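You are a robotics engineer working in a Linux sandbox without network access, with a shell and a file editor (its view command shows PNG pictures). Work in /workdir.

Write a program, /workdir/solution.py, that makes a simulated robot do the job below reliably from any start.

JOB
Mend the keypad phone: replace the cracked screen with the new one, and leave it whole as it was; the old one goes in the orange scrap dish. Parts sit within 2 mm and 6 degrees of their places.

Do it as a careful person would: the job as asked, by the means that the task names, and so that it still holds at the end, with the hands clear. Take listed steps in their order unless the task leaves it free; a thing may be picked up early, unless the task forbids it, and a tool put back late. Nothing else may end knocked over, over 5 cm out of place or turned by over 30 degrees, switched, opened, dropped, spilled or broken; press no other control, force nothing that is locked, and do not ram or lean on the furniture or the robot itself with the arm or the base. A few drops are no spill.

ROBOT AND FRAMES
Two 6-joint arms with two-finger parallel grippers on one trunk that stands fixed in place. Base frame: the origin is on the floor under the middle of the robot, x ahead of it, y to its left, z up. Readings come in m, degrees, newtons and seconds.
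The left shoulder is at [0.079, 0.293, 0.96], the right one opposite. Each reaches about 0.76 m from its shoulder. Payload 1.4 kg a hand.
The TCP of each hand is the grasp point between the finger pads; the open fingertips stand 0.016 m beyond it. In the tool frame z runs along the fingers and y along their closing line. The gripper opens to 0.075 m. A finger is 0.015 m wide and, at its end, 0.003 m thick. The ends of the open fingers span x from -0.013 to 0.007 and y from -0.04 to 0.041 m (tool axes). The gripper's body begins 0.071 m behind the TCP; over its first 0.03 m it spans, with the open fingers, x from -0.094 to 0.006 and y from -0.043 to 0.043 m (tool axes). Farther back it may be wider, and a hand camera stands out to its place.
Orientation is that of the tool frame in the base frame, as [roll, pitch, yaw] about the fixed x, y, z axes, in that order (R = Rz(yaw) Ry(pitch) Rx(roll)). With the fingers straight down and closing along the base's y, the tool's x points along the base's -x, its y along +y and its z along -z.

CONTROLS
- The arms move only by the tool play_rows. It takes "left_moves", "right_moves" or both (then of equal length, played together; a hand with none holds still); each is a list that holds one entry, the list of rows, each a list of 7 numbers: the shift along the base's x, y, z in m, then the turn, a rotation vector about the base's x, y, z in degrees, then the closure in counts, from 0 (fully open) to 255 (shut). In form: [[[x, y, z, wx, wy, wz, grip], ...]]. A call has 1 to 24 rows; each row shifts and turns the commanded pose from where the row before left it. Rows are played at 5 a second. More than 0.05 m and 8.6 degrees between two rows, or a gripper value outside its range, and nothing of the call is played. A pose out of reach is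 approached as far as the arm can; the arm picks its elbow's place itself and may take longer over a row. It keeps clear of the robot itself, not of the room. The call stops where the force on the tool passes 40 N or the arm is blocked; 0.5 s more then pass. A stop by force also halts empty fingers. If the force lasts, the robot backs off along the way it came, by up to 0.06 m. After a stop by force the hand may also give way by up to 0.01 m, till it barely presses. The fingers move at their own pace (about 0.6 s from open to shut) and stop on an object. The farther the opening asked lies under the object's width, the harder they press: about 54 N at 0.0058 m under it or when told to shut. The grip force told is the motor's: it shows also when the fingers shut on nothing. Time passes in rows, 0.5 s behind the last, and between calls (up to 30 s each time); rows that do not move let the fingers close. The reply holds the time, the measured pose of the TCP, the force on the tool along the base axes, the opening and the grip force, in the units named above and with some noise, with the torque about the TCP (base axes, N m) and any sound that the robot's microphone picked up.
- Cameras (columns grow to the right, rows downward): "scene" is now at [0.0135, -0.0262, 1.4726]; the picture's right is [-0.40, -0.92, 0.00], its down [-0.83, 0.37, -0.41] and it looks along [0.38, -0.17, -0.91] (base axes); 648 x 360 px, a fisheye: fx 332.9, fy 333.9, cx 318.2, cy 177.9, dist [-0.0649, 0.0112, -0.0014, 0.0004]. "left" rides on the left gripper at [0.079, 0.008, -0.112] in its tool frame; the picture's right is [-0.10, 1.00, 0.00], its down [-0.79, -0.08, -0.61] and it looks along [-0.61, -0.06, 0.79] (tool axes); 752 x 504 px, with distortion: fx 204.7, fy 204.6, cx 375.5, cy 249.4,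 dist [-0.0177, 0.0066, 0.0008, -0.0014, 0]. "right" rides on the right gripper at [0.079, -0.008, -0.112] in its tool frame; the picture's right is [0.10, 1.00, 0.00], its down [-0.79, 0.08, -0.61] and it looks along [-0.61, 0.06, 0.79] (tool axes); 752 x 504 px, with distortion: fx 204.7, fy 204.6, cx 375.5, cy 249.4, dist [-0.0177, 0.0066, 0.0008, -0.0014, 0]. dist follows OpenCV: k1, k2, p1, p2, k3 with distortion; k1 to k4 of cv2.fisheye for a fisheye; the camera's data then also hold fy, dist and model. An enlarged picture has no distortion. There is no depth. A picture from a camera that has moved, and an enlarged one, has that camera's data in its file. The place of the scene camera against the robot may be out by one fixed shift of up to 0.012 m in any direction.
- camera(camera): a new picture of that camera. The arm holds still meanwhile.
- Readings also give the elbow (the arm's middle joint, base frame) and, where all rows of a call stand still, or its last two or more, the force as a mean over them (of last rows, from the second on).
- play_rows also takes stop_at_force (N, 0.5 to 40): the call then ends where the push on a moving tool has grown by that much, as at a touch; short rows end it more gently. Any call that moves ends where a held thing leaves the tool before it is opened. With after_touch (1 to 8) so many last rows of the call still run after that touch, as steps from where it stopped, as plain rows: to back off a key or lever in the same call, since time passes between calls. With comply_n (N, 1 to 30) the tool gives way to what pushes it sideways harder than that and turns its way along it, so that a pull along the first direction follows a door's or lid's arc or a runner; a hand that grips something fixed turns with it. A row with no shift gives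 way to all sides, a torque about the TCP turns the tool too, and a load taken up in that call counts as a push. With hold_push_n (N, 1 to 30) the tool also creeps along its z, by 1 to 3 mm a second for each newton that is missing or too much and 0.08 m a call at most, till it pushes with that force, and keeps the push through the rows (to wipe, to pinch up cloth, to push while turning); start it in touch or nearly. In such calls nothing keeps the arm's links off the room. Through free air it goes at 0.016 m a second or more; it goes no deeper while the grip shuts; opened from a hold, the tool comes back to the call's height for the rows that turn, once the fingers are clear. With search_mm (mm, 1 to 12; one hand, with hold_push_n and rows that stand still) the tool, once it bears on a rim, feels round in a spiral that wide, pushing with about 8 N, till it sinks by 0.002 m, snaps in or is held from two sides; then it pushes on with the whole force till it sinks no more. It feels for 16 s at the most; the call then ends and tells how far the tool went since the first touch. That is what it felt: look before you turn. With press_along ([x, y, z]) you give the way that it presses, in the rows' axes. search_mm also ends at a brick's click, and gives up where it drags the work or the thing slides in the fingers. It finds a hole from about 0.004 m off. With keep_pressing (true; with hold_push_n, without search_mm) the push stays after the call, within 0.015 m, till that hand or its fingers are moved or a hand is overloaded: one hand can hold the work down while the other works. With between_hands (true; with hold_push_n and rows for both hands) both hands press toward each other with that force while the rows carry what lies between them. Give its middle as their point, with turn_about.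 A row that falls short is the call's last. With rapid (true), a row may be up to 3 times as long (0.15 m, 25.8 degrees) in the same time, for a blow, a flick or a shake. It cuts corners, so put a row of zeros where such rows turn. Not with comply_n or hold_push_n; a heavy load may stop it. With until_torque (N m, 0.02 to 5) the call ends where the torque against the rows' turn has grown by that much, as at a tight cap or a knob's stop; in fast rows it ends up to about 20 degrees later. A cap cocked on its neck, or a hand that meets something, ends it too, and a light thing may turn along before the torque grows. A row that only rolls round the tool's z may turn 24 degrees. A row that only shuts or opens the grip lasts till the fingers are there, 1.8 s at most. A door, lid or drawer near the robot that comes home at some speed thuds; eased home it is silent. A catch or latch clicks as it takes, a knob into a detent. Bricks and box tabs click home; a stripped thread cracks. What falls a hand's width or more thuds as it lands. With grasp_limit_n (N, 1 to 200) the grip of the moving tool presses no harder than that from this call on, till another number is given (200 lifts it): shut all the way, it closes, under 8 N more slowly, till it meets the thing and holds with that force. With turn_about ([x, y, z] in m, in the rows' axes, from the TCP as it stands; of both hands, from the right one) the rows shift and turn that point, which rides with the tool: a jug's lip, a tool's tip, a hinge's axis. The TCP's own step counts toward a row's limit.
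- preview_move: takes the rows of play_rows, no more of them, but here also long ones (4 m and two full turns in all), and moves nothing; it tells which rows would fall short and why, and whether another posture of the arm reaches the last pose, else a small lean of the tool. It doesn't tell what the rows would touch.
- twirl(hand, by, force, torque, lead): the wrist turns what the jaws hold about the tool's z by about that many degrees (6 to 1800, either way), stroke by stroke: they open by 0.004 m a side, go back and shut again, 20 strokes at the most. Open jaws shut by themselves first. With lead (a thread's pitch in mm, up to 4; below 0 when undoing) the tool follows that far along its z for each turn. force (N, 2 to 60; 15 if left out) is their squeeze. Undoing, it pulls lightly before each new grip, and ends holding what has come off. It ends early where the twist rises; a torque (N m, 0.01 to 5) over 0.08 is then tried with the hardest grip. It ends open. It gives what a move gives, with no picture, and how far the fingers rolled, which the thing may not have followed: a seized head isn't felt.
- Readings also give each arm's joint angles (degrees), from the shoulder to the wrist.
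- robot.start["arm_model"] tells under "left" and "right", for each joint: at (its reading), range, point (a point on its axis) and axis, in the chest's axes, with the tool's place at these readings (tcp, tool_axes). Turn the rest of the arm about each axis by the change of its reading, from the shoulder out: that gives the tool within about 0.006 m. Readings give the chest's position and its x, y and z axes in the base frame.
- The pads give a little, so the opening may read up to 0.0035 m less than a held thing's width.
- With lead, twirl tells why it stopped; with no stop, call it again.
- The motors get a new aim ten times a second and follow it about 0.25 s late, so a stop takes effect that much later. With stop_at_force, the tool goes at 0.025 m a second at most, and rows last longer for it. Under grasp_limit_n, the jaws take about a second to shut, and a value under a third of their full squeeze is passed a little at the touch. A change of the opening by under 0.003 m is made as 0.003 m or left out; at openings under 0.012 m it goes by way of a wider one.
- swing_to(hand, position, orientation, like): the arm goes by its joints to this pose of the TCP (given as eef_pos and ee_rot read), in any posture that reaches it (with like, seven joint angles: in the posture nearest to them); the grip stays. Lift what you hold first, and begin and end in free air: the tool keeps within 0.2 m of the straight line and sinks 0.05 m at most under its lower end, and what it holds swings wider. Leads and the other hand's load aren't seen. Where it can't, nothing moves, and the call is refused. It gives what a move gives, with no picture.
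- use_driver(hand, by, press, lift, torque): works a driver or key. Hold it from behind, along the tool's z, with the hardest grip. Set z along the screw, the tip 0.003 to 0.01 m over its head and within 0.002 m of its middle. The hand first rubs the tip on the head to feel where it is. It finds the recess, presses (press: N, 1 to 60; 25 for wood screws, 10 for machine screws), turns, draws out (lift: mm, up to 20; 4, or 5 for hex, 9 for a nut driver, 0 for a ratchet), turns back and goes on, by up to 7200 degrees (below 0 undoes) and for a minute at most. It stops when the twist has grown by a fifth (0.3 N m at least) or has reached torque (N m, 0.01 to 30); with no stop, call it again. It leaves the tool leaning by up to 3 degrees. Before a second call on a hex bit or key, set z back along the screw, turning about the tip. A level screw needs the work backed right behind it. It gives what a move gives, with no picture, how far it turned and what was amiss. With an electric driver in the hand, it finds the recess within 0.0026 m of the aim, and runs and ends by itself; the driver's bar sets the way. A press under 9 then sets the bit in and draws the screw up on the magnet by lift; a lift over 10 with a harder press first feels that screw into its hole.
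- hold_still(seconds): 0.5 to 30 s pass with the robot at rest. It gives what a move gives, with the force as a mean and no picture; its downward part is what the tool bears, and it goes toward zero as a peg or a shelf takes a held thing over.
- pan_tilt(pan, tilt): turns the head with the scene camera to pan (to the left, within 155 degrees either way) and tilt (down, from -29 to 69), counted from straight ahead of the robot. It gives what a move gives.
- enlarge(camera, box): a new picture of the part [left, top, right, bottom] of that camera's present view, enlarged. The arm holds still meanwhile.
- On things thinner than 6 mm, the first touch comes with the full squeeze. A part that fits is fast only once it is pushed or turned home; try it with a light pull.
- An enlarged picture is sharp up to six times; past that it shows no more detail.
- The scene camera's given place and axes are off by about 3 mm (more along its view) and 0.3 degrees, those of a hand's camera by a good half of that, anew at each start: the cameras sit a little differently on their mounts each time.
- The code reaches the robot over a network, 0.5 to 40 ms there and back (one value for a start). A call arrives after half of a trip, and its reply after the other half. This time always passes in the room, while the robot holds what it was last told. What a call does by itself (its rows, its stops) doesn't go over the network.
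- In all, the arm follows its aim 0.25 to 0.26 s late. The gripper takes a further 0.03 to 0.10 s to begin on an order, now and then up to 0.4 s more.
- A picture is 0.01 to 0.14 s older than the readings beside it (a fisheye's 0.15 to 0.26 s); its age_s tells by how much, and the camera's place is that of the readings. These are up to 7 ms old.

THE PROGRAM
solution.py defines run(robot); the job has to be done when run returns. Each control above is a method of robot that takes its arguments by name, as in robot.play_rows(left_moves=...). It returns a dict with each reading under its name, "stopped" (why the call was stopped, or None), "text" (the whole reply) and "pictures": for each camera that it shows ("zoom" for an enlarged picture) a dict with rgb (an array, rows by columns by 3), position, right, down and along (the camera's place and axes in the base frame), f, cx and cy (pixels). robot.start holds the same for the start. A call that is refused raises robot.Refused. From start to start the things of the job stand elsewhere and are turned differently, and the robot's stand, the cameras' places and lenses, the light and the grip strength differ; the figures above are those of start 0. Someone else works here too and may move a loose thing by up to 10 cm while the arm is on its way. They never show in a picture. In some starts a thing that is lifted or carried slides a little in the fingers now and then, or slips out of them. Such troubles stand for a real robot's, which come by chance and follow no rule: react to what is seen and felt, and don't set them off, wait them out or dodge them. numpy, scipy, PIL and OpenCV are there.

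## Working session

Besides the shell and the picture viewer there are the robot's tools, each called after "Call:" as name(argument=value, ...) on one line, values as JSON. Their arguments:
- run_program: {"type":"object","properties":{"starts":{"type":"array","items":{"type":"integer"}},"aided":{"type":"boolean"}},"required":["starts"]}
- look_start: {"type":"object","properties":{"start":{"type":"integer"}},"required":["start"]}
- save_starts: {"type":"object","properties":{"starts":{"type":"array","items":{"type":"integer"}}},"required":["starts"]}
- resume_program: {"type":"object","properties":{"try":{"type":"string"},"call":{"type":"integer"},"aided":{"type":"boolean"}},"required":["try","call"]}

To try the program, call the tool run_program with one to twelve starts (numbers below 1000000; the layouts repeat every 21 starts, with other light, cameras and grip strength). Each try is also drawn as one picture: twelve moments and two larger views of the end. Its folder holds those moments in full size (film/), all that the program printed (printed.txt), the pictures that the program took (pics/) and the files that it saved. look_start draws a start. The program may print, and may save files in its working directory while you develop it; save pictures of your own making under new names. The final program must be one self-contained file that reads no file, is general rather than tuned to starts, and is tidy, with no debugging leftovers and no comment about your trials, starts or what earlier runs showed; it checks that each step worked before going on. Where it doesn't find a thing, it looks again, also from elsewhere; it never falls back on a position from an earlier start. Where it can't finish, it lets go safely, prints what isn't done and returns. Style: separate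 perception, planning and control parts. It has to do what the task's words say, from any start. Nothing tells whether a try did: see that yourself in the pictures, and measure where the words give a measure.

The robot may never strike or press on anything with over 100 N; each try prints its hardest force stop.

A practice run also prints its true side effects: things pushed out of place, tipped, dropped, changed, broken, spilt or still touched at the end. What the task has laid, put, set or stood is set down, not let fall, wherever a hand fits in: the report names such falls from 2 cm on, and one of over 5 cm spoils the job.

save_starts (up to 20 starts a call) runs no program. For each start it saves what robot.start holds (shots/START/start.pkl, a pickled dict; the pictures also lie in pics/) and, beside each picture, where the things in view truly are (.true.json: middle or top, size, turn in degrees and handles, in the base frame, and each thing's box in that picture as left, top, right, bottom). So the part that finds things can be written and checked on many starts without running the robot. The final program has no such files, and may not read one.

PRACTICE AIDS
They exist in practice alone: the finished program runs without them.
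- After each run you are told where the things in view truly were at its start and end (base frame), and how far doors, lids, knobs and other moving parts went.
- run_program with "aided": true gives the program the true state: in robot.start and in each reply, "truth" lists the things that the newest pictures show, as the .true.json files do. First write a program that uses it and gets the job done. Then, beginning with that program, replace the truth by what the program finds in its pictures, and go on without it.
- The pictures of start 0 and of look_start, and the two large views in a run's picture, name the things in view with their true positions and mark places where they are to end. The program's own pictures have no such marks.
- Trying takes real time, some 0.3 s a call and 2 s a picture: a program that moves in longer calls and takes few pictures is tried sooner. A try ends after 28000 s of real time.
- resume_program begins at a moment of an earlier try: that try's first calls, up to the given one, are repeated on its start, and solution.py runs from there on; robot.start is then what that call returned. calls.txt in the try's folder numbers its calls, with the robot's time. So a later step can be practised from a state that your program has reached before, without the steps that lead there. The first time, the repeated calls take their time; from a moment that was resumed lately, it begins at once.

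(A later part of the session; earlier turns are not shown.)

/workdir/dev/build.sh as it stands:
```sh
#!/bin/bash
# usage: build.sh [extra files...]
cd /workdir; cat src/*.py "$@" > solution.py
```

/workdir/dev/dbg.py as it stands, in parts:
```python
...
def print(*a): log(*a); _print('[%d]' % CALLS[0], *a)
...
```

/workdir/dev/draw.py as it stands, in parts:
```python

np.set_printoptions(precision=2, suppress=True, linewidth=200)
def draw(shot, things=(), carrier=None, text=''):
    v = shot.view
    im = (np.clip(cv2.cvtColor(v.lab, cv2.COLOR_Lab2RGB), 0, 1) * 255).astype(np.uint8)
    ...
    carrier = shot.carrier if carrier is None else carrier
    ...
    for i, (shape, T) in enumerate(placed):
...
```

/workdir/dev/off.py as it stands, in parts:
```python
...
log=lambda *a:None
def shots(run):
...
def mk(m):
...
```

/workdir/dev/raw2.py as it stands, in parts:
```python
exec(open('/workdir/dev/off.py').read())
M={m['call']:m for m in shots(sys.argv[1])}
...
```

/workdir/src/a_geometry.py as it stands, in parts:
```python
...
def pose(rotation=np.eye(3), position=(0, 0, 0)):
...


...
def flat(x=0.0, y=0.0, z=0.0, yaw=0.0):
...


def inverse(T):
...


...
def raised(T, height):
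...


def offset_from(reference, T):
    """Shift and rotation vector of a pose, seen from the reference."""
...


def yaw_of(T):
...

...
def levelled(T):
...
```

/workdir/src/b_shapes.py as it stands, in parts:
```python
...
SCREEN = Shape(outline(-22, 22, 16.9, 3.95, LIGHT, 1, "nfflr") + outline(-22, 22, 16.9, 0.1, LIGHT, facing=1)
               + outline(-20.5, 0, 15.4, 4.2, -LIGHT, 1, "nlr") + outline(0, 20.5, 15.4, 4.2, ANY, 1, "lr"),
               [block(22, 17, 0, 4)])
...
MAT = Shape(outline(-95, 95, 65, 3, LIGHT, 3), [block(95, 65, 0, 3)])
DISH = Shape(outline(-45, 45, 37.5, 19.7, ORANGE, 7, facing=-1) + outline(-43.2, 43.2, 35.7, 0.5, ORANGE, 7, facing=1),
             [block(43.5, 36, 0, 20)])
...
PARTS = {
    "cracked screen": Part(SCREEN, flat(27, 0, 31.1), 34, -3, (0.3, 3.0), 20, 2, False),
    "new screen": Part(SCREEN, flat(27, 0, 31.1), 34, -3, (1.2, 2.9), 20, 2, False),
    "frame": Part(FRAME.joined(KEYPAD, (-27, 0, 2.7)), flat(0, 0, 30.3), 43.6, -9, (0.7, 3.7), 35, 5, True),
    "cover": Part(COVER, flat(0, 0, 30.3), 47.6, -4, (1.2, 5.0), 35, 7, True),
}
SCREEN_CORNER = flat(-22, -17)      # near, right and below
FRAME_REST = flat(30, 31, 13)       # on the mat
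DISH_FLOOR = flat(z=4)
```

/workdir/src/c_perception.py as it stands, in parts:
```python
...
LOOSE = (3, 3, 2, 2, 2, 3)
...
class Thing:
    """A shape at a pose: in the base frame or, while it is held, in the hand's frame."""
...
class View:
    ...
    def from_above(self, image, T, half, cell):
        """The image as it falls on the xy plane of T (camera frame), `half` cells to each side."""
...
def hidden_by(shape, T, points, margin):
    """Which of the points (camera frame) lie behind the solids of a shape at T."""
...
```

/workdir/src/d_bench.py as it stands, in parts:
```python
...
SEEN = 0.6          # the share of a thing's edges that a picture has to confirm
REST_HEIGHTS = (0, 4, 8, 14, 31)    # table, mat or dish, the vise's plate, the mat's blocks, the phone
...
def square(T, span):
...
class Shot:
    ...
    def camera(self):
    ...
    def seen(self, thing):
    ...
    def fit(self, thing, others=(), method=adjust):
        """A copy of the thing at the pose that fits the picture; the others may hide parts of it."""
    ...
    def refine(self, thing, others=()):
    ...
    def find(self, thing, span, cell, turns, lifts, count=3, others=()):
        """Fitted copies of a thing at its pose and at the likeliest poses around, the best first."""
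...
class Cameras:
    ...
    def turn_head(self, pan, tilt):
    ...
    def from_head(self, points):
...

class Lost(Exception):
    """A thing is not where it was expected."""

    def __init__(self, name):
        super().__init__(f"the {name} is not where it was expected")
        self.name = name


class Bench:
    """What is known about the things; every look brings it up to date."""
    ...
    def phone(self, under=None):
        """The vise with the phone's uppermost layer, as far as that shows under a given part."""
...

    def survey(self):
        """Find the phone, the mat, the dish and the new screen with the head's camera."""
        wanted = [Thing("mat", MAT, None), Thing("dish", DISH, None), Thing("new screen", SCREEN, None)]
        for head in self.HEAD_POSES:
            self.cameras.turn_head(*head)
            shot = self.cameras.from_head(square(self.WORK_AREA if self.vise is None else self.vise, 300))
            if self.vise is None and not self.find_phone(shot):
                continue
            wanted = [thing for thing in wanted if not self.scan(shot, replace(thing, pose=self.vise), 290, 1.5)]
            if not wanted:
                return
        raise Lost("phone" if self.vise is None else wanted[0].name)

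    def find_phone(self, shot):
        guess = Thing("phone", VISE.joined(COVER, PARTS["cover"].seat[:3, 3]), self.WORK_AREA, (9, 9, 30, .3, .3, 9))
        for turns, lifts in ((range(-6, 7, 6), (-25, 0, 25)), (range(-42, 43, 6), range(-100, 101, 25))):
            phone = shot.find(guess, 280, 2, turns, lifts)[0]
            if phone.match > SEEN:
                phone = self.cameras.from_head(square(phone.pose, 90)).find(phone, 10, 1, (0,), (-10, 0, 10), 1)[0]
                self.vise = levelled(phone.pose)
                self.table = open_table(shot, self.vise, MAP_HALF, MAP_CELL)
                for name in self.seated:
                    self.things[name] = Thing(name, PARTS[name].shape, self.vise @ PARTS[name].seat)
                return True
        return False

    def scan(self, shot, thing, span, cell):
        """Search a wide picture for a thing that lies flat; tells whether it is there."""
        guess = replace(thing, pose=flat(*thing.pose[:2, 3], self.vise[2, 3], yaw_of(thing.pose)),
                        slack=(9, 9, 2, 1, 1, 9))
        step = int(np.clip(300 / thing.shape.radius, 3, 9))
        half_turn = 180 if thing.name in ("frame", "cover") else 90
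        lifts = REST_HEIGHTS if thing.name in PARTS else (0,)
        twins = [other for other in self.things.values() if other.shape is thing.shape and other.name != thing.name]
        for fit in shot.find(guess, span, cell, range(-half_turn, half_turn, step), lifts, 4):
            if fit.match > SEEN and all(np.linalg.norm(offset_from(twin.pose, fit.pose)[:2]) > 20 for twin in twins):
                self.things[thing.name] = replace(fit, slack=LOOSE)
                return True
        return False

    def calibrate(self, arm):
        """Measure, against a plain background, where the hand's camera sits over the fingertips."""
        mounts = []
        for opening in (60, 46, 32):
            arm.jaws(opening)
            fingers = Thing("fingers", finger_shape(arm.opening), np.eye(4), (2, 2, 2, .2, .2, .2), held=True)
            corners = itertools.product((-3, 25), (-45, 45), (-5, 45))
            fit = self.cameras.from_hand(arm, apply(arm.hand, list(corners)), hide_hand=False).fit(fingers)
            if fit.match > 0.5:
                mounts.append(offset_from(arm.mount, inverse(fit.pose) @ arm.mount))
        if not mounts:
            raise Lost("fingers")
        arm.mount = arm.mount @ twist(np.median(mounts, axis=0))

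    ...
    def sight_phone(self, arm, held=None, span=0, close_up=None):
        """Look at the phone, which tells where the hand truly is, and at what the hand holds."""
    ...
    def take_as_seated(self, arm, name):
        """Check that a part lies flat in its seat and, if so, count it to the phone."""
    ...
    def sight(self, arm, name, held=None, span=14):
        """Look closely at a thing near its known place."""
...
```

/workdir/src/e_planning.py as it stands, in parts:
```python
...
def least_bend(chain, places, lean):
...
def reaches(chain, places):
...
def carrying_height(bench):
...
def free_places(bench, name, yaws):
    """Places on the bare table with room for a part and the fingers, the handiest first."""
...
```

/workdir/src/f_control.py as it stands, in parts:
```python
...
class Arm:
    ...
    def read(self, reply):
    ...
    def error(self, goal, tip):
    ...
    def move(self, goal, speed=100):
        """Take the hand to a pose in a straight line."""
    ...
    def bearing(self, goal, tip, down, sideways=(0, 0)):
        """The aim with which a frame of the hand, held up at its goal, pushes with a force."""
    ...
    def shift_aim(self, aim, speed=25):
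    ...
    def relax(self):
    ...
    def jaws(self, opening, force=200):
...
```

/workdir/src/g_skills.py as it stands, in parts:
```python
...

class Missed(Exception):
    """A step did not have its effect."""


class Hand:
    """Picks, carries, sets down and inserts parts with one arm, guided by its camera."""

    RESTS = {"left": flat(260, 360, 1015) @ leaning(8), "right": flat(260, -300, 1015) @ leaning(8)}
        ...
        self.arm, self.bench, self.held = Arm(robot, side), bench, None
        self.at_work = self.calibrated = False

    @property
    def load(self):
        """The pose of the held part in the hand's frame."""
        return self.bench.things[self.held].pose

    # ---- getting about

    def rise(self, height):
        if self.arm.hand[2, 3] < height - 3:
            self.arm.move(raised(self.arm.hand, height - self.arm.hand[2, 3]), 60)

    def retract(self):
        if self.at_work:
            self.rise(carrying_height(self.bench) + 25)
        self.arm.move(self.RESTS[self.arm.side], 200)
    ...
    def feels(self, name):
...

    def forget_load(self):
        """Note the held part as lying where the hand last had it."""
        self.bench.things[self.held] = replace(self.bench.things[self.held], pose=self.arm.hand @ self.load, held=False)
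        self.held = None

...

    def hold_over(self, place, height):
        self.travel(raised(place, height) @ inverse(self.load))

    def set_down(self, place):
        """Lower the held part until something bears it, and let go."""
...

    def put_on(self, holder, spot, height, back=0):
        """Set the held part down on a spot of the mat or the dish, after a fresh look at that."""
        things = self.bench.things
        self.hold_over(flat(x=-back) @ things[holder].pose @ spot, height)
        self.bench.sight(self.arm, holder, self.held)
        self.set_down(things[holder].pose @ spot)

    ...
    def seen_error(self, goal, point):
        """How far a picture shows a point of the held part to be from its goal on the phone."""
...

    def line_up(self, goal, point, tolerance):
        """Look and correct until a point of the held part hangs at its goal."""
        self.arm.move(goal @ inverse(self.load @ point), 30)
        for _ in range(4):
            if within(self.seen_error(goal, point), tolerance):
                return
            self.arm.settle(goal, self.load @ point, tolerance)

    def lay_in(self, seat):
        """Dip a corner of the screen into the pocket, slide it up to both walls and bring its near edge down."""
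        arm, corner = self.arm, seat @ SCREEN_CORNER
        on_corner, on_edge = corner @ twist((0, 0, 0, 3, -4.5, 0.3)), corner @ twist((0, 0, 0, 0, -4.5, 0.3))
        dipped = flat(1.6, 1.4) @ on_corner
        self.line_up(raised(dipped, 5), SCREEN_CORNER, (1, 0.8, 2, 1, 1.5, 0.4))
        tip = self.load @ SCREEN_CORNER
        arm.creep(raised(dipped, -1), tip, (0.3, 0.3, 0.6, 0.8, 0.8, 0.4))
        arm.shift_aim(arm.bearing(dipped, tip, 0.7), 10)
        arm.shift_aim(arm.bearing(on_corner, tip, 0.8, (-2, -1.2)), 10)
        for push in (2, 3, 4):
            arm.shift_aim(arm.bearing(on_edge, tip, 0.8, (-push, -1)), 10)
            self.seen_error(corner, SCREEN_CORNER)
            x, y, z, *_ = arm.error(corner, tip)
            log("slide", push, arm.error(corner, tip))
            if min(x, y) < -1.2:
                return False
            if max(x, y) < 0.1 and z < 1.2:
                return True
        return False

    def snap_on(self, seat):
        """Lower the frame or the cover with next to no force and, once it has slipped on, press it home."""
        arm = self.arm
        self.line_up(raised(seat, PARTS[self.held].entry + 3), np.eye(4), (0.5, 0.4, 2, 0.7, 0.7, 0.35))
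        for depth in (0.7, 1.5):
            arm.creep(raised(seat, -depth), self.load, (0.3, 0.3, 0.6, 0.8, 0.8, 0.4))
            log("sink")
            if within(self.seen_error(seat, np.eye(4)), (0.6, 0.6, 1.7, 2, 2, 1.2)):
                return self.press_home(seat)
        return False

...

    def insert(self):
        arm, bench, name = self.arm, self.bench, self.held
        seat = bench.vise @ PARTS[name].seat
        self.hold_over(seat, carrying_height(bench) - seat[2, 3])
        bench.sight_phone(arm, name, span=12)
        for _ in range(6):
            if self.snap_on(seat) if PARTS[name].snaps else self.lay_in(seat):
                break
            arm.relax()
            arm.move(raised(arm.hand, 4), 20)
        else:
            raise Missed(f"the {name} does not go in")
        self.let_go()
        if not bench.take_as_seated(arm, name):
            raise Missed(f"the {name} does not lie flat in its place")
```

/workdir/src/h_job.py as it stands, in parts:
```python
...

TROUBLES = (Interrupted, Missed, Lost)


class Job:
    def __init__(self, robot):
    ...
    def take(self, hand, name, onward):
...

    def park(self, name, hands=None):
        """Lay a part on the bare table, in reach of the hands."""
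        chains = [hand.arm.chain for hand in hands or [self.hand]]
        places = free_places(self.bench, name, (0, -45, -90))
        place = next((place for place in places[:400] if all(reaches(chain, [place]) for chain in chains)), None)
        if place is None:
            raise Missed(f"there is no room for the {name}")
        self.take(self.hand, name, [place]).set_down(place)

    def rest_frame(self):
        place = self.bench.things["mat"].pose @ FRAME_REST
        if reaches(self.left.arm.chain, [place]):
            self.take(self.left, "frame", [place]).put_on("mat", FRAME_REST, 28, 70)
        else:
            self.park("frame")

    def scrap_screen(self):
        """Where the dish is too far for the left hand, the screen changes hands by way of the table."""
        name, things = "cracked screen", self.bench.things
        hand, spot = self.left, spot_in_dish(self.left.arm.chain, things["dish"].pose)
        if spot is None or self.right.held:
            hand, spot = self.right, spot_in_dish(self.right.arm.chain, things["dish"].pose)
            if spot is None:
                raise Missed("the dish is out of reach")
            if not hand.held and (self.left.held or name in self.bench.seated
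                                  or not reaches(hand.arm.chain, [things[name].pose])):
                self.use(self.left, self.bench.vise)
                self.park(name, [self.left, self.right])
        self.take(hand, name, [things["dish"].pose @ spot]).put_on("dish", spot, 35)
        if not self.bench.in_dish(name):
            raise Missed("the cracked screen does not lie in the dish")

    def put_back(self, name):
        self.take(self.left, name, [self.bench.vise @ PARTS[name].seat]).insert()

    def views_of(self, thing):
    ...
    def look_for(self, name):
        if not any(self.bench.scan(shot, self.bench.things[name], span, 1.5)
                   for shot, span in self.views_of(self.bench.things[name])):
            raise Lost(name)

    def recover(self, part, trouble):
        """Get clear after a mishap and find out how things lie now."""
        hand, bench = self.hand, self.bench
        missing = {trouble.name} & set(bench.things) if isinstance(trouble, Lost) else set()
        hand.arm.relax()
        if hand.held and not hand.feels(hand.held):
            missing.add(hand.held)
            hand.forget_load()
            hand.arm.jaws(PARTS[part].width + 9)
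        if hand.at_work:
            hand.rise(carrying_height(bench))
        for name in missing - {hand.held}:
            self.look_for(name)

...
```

View /tmp/m.png

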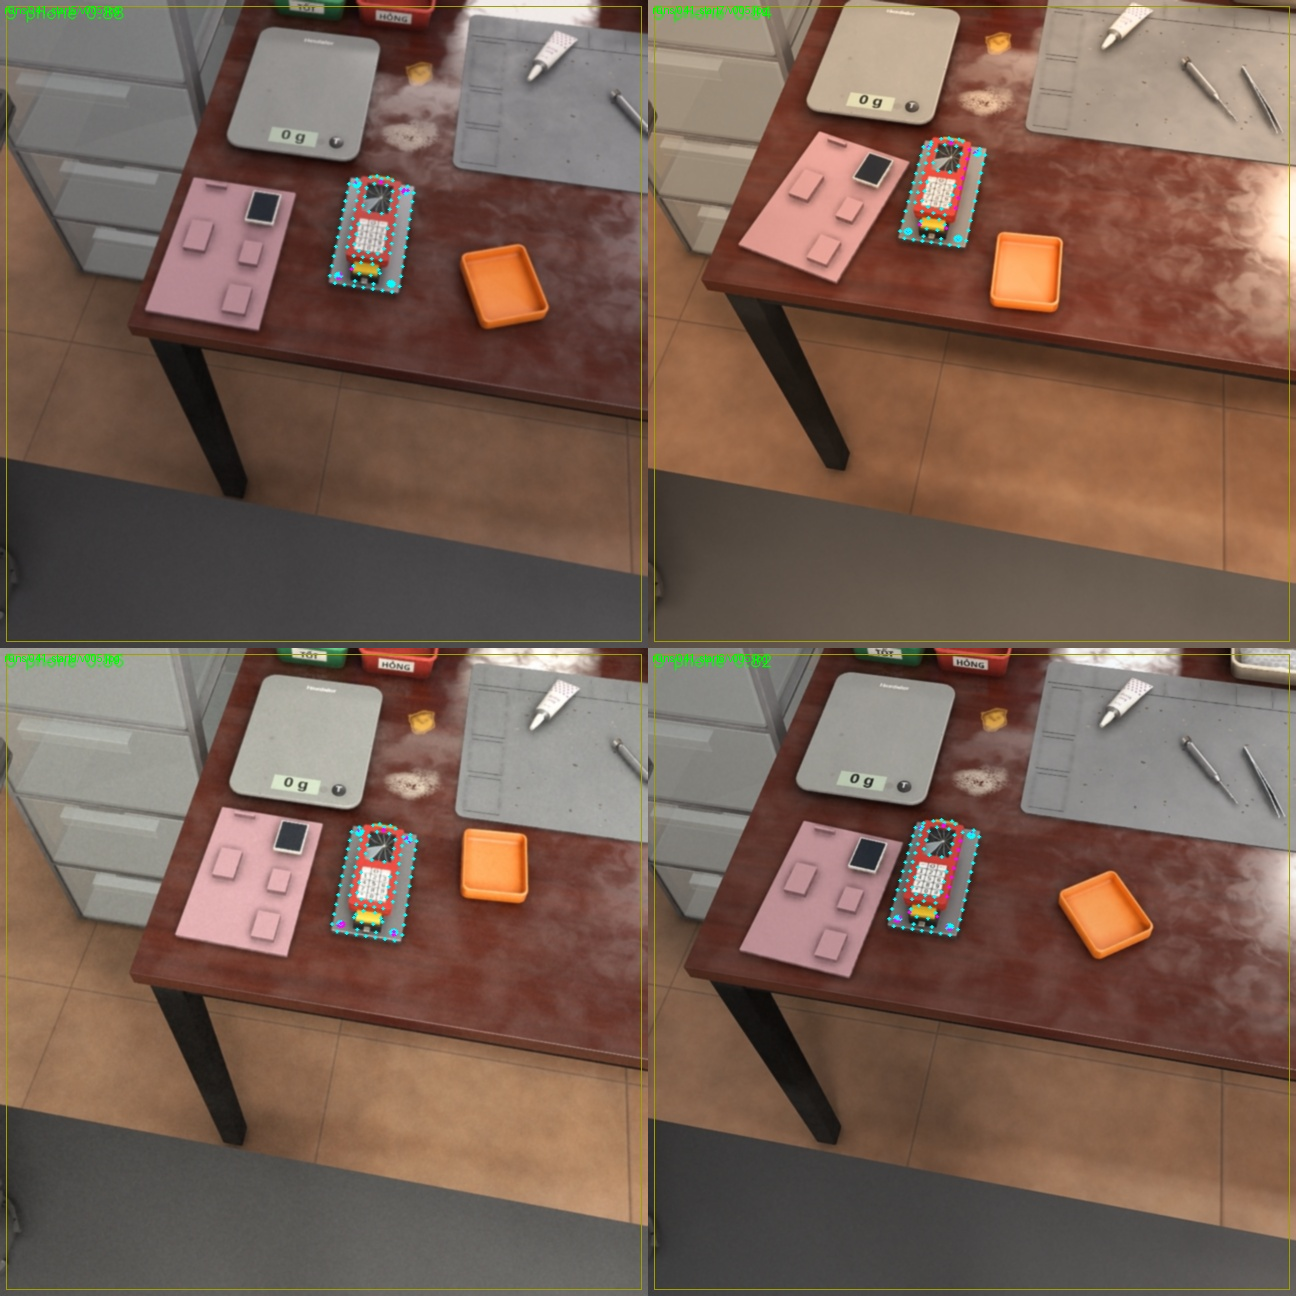

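```bash
cd /workdir; cat > dev/t20.py <<'E'
exec(open('/workdir/dev/off.py').read())
np.set_printoptions(precision=1,suppress=True,linewidth=200)
for run in sys.argv[1:]:
    M=shots(run); m=M[0]; sh=mk(m); sh.carrier=m['carrier']
    vise=levelled(m['carrier']@m['fits']['phone'][0])
    guess=Thing('new screen',SCREEN,flat(*vise[:3,3],yaw_of(vise)),(9,9,2,1,1,9))
    t=time.time()
    fits=sh.find(guess,290,1.5,range(-90,90,9),REST_HEIGHTS,6)
    print(run,round(time.time()-t,1))
    for f in fits:
        plane=(sh.seen(f)@flat(z=4),12,1.0)
        L=sh.view.from_above(sh.view.lab[...,0].copy(),*plane)
        print('   ',round(f.match,2),offset_from(vise,f.pose),'L',round(float(np.median(L))))
E
python3 dev/t20.py 041_start5 041_start7 041_start9 041_start6 041_start10
```

```text
041_start5 2.8
    0.76 [ 14.  134.9   4.1   0.   -0.2  -0.8] L 18
    0.7 [-1.8  2.1 -0.   0.  -0.   0.2] L 77
    0.69 [-11.5   1.6  13.9   0.    0.1   0.1] L 77
    0.69 [-1.7  2.1 -0.1  0.  -0.   0.2] L 77
    0.63 [-23.3   1.1  30.8   0.    0.2  -0.1] L 78
    0.62 [ -4.6 128.8  31.    0.   -0.1  -0.7] L 18
    0.51 [-61.8 -17.6   7.9  -0.    0.  -89.4] L 46
041_start7 2.9
    0.69 [ 0.9  7.2 -0.   0.   0.   0.2] L 85
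    0.69 [0.8 7.2 0.1 0.  0.  0.2] L 85
    0.67 [ 11.9  90.7  14.1   0.   -0.1 -13.8] L 22
    0.66 [-9.9  4.6 13.9 -0.   0.   0.3] L 85
    0.63 [-22.7   1.7  30.9  -0.    0.2   0.1] L 85
    0.6 [ -0.9  85.4  31.   -0.   -0.1 -14.1] L 22
    0.55 [-59.8 -18.2   4.    0.    0.  -90.6] L 50
041_start9 2.8
    0.71 [-1.8  1.9 -0.1  0.  -0.   0.1] L 88
    0.69 [-4.7  1.7  4.   0.  -0.   0.1] L 88
    0.64 [ 26.6 105.   31.    0.   -0.1  -1.2] L 26
    0.64 [-23.3   0.9  30.8   0.    0.2   0.1] L 88
    0.6 [ 43.3 109.4   8.    0.   -0.1  -1.3] L 26
    0.54 [-59.1 -17.6   3.9  -0.    0.  -89.8] L 53
    0.45 [-74.8 -17.4  31.   -0.    0.  -90.1] L 53
041_start6 2.6
    0.82 [-2.  78.2 30.9 -0.   0.  -5.3] L 17
    0.8 [ 9.7 83.3 14.1  0.  -0.1 -5.3] L 17
    0.76 [19.3 87.6  0.1  0.  -0.2 -5.5] L 17
    0.7 [-2.5  7.3 -0.1 -0.  -0.  -0.1] L 79
    0.69 [-5.2  6.6  3.9  0.   0.  -0.1] L 80
    0.62 [-23.3   1.8  30.8  -0.    0.2  -0.4] L 80
    0.52 [-56.9 -17.1  -0.    0.    0.  -90.3] L 42
041_start10 2.6
    0.84 [ 5.6 76.1 30.9  0.   0.1 -8.6] L 27
    0.82 [16.3 77.4 14.1  0.  -0.1 -8.7] L 27
    0.77 [24.8 78.5  0.1  0.  -0.2 -8.7] L 27
    0.69 [-5.  -0.8 -0.  -0.  -0.  -0. ] L 84
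    0.68 [-4.9 -0.8 -0.2 -0.   0.  -0. ] L 84
    0.66 [-13.5  -0.5  13.9   0.    0.1  -0.1] L 84
    0.63 [-23.3   0.1  30.8   0.    0.3  -0.5] L 84
```

```bash
cd /workdir; python3 - <<'E'
import re
def sub(f,a,b,n=1):
    s=open(f).read(); assert s.count(a)>=1,(f,a); open(f,'w').write(s.replace(a,b) if n==0 else s.replace(a,b,n))
sub('src/b_shapes.py','FRAME_REST = flat(30, 31, 13)       # on the mat\n','FRAME_REST, SCREEN_REST = flat(30, 31, 13), flat(58, -34, 14)     # the mat\'s blocks\n')
f='src/d_bench.py'
s=open(f).read()
a=s.index('    def survey(self):'); b=s.index('    def find_phone')
s=s[:a]+'''    def survey(self):
        """Find the phone, the mat, the dish and the new screen with the head's camera."""
        for head in self.HEAD_POSES:
            self.cameras.turn_head(*head)
            shot = self.cameras.from_head(square(self.WORK_AREA if self.vise is None else self.vise, 300))
            if self.vise is None and not self.find_phone(shot):
                continue
            for name, shape in (("mat", MAT), ("dish", DISH), ("new screen", SCREEN)):
                on_mat = shape is SCREEN and "mat" in self.things
                likeliest = self.things["mat"].pose @ SCREEN_REST if on_mat else self.vise
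                if name not in self.things:
                    self.scan(shot, Thing(name, shape, likeliest), 290)
            if {"mat", "dish", "new screen"} <= set(self.things):
                return
        raise Missed("the phone, the mat, the dish or the new screen is not in sight")

'''+s[b:]
a=s.index('    def scan(self'); b=s.index('    def calibrate')
s=s[:a]+'''    def scan(self, shot, thing, span):
        """Search a wide picture for a thing that lies flat; tells whether it is there."""
        others = [other for other in self.things.values()
                  if other.name in PARTS and other.name != thing.name and not other.held]

        def is_taken(fit, by):
            behind = 2 * shot.seen(fit)[None, :3, 3]
            return any(hidden_by(other.shape, shot.seen(other), behind, 0)[0] for other in by)

        def merit(fit):
            distance = np.linalg.norm(offset_from(thing.pose, fit.pose)[:3])
            return fit.match - 0.002 * min(distance, 50) - 0.3 * is_taken(fit, others + [self.phone()])

        guess = replace(thing, pose=flat(*thing.pose[:2, 3], self.vise[2, 3], yaw_of(thing.pose)),
                        slack=(9, 9, 2, 1, 1, 9))
        half_turn = 180 if thing.name in ("frame", "cover") else 90
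        turns = range(-half_turn, half_turn, int(np.clip(300 / thing.shape.radius, 3, 9)))
        fits = shot.find(guess, span, 1.5, turns, REST_HEIGHTS if thing.name in PARTS else (0,), 6)
        twins = [other for other in others if other.shape is thing.shape]
        fits = [fit for fit in fits + [shot.fit(thing)] if fit.match > SEEN and not is_taken(fit, twins)]
        if fits:
            self.things[thing.name] = replace(max(fits, key=merit), slack=LOOSE)
        return bool(fits)

'''+s[b:]
s=s.replace('''class Lost(Exception):
    """A thing is not where it was expected."""
''','''class Missed(Exception):
    """A step did not have its effect."""


class Lost(Missed):
    """A thing is not where it was expected."""
''')
open(f,'w').write(s)

f='src/g_skills.py'
sub(f,'''class Missed(Exception):
    """A step did not have its effect."""


''','')
sub(f,'self.line_up(raised(dipped, 5), SCREEN_CORNER,','self.line_up(dipped, SCREEN_CORNER,')
sub(f,'self.line_up(raised(seat, PARTS[self.held].entry + 3), np.eye(4),','self.line_up(seat, np.eye(4),')
sub(f,'''    def line_up(self, goal, point, tolerance):
        """Look and correct until a point of the held part hangs at its goal."""
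''','''    def line_up(self, place, point, tolerance):
        """Look and correct until a point of the held part hangs just over a place in the phone."""
        goal = raised(place, PARTS[self.held].entry + 3)
''')
sub(f,'''            self.seen_error(corner, SCREEN_CORNER)
            x, y, z, *_ = arm.error(corner, tip)
            log("slide", push, arm.error(corner, tip))
            if min(x, y) < -1.2:
                return False
            if max(x, y) < 0.1 and z < 1.2:
                return True
        return False
''','''            log("slide", push)
            x, y, z, *_ = self.seen_error(corner, SCREEN_CORNER)
            if -1.3 < min(x, y) and max(x, y) < 0.1 and z < 0.9:
                return True
            if min(x, y) < -4:
                break
        return False
''')
s=open(f).read()
a=s.index('    def insert(self):')
s=s[:a]+'''    def insert(self):
        """Put the held part into the phone; tells whether it went in."""
        arm, bench, name = self.arm, self.bench, self.held
        seat = bench.vise @ PARTS[name].seat
        self.hold_over(seat, carrying_height(bench) - seat[2, 3])
        bench.sight_phone(arm, name, span=12)
        for _ in range(3):
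            if self.snap_on(seat) if PARTS[name].snaps else self.lay_in(seat):
                self.let_go()
                return bench.take_as_seated(arm, name)
            arm.relax()
            arm.move(raised(arm.hand, 4), 20)
        return False


'''
s=s.replace('''    def put_on(self, holder''','''    def abandon(self):
        """Lower the held part onto whatever is under it, and let go."""
        place = self.arm.hand @ self.load
        while place[2, 3] > self.bench.vise[2, 3] - 10 and self.arm.error(place, self.load)[2] < 4:
            place = raised(place, -4)
            self.arm.shift_aim(self.arm.bearing(place, self.load, 1))
        self.let_go()

    def put_on(self, holder''')
s=s.replace('''    # ---- getting about
''','''    def can_bring(self, place):
        """Whether the arm reaches a place with the grip that it has, or with a new one."""
        if self.held:
            return least_bend(self.arm.chain, [place @ inverse(self.load)], 0) > 30
        return reaches(self.arm.chain, [place])

    # ---- getting about
''')
open(f,'w').write(s)

f='src/h_job.py'
s=open(f).read()
s=s.replace('TROUBLES = (Interrupted, Missed, Lost)\n\n\n','')
s=re.sub(r'(\("[^"]+"), (None|"[a-z ]+"), (self\.|lambda)',r'\1, \3',s)
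a=s.index('    def park('); b=s.index('    def rest_frame')
s=s[:a]+'''    def park(self, name, *helpers):
        """Lay a part on the bare table, where the helping hands reach it too."""
        places = free_places(self.bench, name, (0, -45, -90))[:400]
        place = next((place for place in places if all(hand.can_bring(place) for hand in (self.hand, *helpers))), None)
        if place is None:
            raise Missed(f"there is no room for the {name}")
        self.take(self.hand, name, [place]).set_down(place)

'''+s[b:]
s=s.replace('self.park(name, [self.left, self.right])','self.park(name, self.right)')
s=s.replace('''        if reaches(self.left.arm.chain, [place]):''','''        if self.left.can_bring(place):''')
s=s.replace('''not reaches(hand.arm.chain, [things[name].pose])):''','''not hand.can_bring(things[name].pose)):''')
s=s.replace('''        self.take(self.left, name, [self.bench.vise @ PARTS[name].seat]).insert()
''','''        """Put a part into the phone. If it does not go in, it is laid aside for a new grip."""
        if not self.take(self.left, name, [self.bench.vise @ PARTS[name].seat]).insert():
            if self.left.held:
                self.park(name)
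            raise Missed(f"the {name} did not go into its place")
''')
s=s.replace('self.bench.things[name], span, 1.5)','self.bench.things[name], span)')
a=s.index('    def recover(')
s=s[:a]+'''    def recover(self, trouble):
        """Get clear after a mishap and find out how things lie now."""
        hand, bench = self.hand, self.bench
        missing = {trouble.name} & set(bench.things) if isinstance(trouble, Lost) else set()
        hand.arm.relax()
        if hand.held and not hand.feels(hand.held):
            missing.add(hand.held)
            hand.release()
        if hand.at_work:
            hand.rise(carrying_height(bench))
        for name in missing - {hand.held}:
            self.look_for(name)

    def attempt(self, step):
        """Do a step, starting it anew after each mishap; tells whether it got done."""
        trouble = None
        for _ in range(6):
            try:
                if trouble:
                    self.recover(trouble)
                step()
                return True
            except (Interrupted, Missed) as error:
                trouble = error
                print(f"Trouble: {error}.")
        return False

    def finish(self):
        """Put down what the hand still holds, and take the hand away."""
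        hand = self.hand
        self.attempt(lambda: hand.held and self.park(hand.held))
        self.attempt(lambda: hand.held and hand.abandon())
        self.attempt(hand.retract)

    def run(self):
        todo = list(self.steps)
        while todo and self.attempt(todo[0][1]):
            todo.pop(0)
        self.finish()
        print("Not done: " + "; ".join(text for text, _ in todo) + "." if todo else "The phone is mended.")


def run(robot):
    Job(robot).run()
'''
open(f,'w').write(s)
f='src/g_skills.py'
s=open(f).read()
a=s.index('    def forget_load'); b=s.index('    def hold_over')
s=s[:a]+'''    def release(self):
        """Open the jaws, and note the part as lying where the hand last had it."""
        things, name = self.bench.things, self.held
        things[name] = replace(things[name], pose=self.arm.hand @ self.load, held=False)
        self.held = None
        self.arm.jaws(PARTS[name].width + 7)

    def let_go(self):
        arm, name = self.arm, self.held
        arm.relax()
        self.release()
        arm.move(raised(arm.hand, 22), 40)
        self.bench.sight(arm, name, span=8)

'''+s[b:]
open(f,'w').write(s)
E
sed -n 1,30p src/h_job.py
cat > dev/t20.py <<'E'
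exec(open('/workdir/dev/off.py').read())
np.set_printoptions(precision=1,suppress=True,linewidth=200)
for run in sys.argv[1:]:
    M=shots(run); m=M[0]; sh=mk(m); sh.carrier=m['carrier']
    b=Bench.__new__(Bench); b.things={}; b.seated=["cracked screen","frame","cover"]
    b.vise=vise=levelled(M[1]['carrier']@M[1]['fits']['phone'][0])
    for n in b.seated: b.things[n]=Thing(n,PARTS[n].shape,vise@PARTS[n].seat)
    t=time.time()
    b.scan(sh,Thing('mat',MAT,vise),290); b.scan(sh,Thing('dish',DISH,vise),290); b.scan(sh,Thing('new screen',SCREEN,b.things['mat'].pose@SCREEN_REST),290)
    print(run,round(time.time()-t,1),*[(n,round(b.things[n].match,2),offset_from(vise,b.things[n].pose)[[0,1,2,5]]) for n in ('mat','dish','new screen')])
E
python3 dev/t20.py 041_start5 041_start7 041_start9 041_start6 041_start10 041_start8 037_start1 037_start2
```

```text
# ======================================================================================
# The job
# ======================================================================================

class Job:
    def __init__(self, robot):
        self.bench = Bench(robot)
        self.left, self.right = Hand(robot, "left", self.bench), Hand(robot, "right", self.bench)
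        self.hand = self.left
        self.steps = [
            ("find the things", self.survey),
            ("check the hand's camera", self.calibrate),
            ("take off the cover", lambda: self.park("cover")),
            ("take off the frame", self.rest_frame),
            ("put the cracked screen in the dish", self.scrap_screen),
            ("put in the new screen", lambda: self.put_back("new screen")),
            ("press the frame back on", lambda: self.put_back("frame")),
            ("press the cover back on", lambda: self.put_back("cover")),
        ]

    def survey(self):
        self.left.retract()
        self.right.retract()
        self.bench.survey()

    def calibrate(self):
        self.use(self.left, self.bench.vise).calibrate()

    def use(self, hand, place):
        """Bring a hand to the bench, with the other one out of its way."""
041_start5 5.5 ('mat', 0.94, array([-49.9, 167.6,   0.3,  -1. ])) ('dish', 0.88, array([ -48.5, -153.2,    0.7,   21.4])) ('new screen', 0.8, array([  7.3, 132.4,  15. ,  -1. ]))
041_start7 4.3 ('mat', 0.94, array([-37.9, 136. ,   0.2, -13.4])) ('dish', 0.88, array([ -99.9, -114.9,    0.3,    3.1])) ('new screen', 0.72, array([ 20.8,  93.4,   0.1, -13.1]))
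041_start9 3.7 ('mat', 0.94, array([-18.3, 144.7,  -0.1,  -1.7])) ('dish', 0.87, array([  43.3, -133.7,    0.8,    3.3])) ('new screen', 0.61, array([ 38.2, 108.7,  14.6,  -1.7]))
041_start6 4.5 ('mat', 0.94, array([-45.9, 122.4,   0.8,  -4.8])) ('dish', 0.88, array([ -19.7, -200. ,   -0.4,   36.2])) ('new screen', 0.8, array([ 8.9, 83.3, 15. , -4.8]))
041_start10 4.8 ('mat', 0.95, array([-35.3, 121.3,   0.7,  -8.6])) ('dish', 0.79, array([  37.7, -107.4,    0.2,  -28. ])) ('new screen', 0.82, array([16.7, 78.7, 15.1, -8.6]))
041_start8 5.0 ('mat', 0.95, array([-26.8, 139.3,   1.2,  -9.5])) ('dish', 0.82, array([ -75.8, -102.5,    0.3,  -15.9])) ('new screen', 0.8, array([24.4, 95.7, 15.3, -9.6]))
037_start1 4.6 ('mat', 0.95, array([-34.2, 144.9,   1. ,  13.6])) ('dish', 0.9, array([-39.3, -97.5,   0.5,   1.9])) ('new screen', 0.82, array([ 29.8, 125.4,  15.4,  13.6]))
037_start2 6.4 ('mat', 0.95, array([-28.5, 162.5,   0.5,   4.2])) ('dish', 0.9, array([ -81.3, -183.4,    0.7,  -34.1])) ('new screen', 0.81, array([ 31.5, 132.5,  14.7,   4.2]))
```

```bash
cd /workdir; python3 - <<'E'
f='src/d_bench.py'
s=open(f).read()
a=s.index('    def survey(self):'); b=s.index('    def find_phone')
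s=s[:a]+'''    def survey(self):
        """Find the phone, the mat and the dish with the head's camera."""
        wanted = [("mat", MAT), ("dish", DISH)]
        for head in self.HEAD_POSES:
            self.cameras.turn_head(*head)
            shot = self.cameras.from_head(square(self.WORK_AREA if self.vise is None else self.vise, 300))
            if self.vise is None and not self.find_phone(shot):
                continue
            wanted = [(name, shape) for name, shape in wanted if not self.scan(shot, Thing(name, shape, self.vise), 290)]
            if not wanted:
                self.things["new screen"] = Thing("new screen", SCREEN, self.things["mat"].pose @ SCREEN_REST)
                return
        raise Missed(f"the {'phone' if self.vise is None else wanted[0][0]} is not in sight")

'''+s[b:]
s=s.replace('''        fits = [fit for fit in fits + [shot.fit(thing)] if fit.match > SEEN and not is_taken(fit, twins)]
''','''        fits = [shot.refine(fit) for fit in [thing] + fits[:4]]
        fits = [fit for fit in fits if fit.match > SEEN and not is_taken(fit, twins)]
''')
open(f,'w').write(s)
E
python3 dev/t20.py 041_start5 041_start7 041_start9 041_start6 041_start10 041_start8 037_start1 037_start2
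```

```text
041_start5 4.4 ('mat', 0.95, array([-50. , 167.5,   0.6,  -1. ])) ('dish', 0.88, array([ -48.6, -153.1,    0.9,   21.4])) ('new screen', 0.8, array([  7. , 132.3,  15.4,  -1. ]))
041_start7 5.0 ('mat', 0.94, array([-38.1, 135.9,   0.5, -13.4])) ('dish', 0.88, array([-100. , -114.9,    0.4,    3.2])) ('new screen', 0.77, array([ 11.6,  88.4,  15.1, -14. ]))
041_start9 4.4 ('mat', 0.94, array([-18.6, 144.6,   0.4,  -1.7])) ('dish', 0.87, array([  43.4, -133.6,    0.9,    3.2])) ('new screen', 0.79, array([ 39. , 108.4,  16.1,  -2. ]))
041_start6 4.5 ('mat', 0.94, array([-45.6, 122.5,   0.4,  -4.8])) ('dish', 0.88, array([ -19.8, -200. ,   -0.3,   36.3])) ('new screen', 0.81, array([ 9.4, 83.6, 14.1, -4.8]))
041_start10 4.9 ('mat', 0.95, array([-35.4, 121.2,   0.9,  -8.6])) ('dish', 0.85, array([  35.7, -106.7,    3.2,  -28. ])) ('new screen', 0.83, array([16.7, 78.7, 15. , -8.6]))
041_start8 5.2 ('mat', 0.95, array([-26.9, 139.3,   1.3,  -9.5])) ('dish', 0.87, array([ -77.4, -102.5,    3.8,  -15.9])) ('new screen', 0.83, array([23.8, 95.5, 16.2, -9.6]))
037_start1 4.6 ('mat', 0.95, array([-34.2, 144.9,   1.1,  13.6])) ('dish', 0.9, array([-39.3, -97.4,   0.6,   1.9])) ('new screen', 0.84, array([ 29.9, 125.5,  14.9,  13.7]))
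037_start2 5.1 ('mat', 0.95, array([-28.3, 162.6,   0.2,   4.2])) ('dish', 0.9, array([ -81.3, -183.4,    0.9,  -34.1])) ('new screen', 0.81, array([ 31.7, 132.6,  14.4,   4.2]))
```

```bash
cd /workdir; dev/build.sh dev/draw.py dev/dbg.py; python3 -c "import ast;ast.parse(open('solution.py').read())"; python3 -m pyflakes solution.py 2>/dev/null | head
```

```text
(no output)
```

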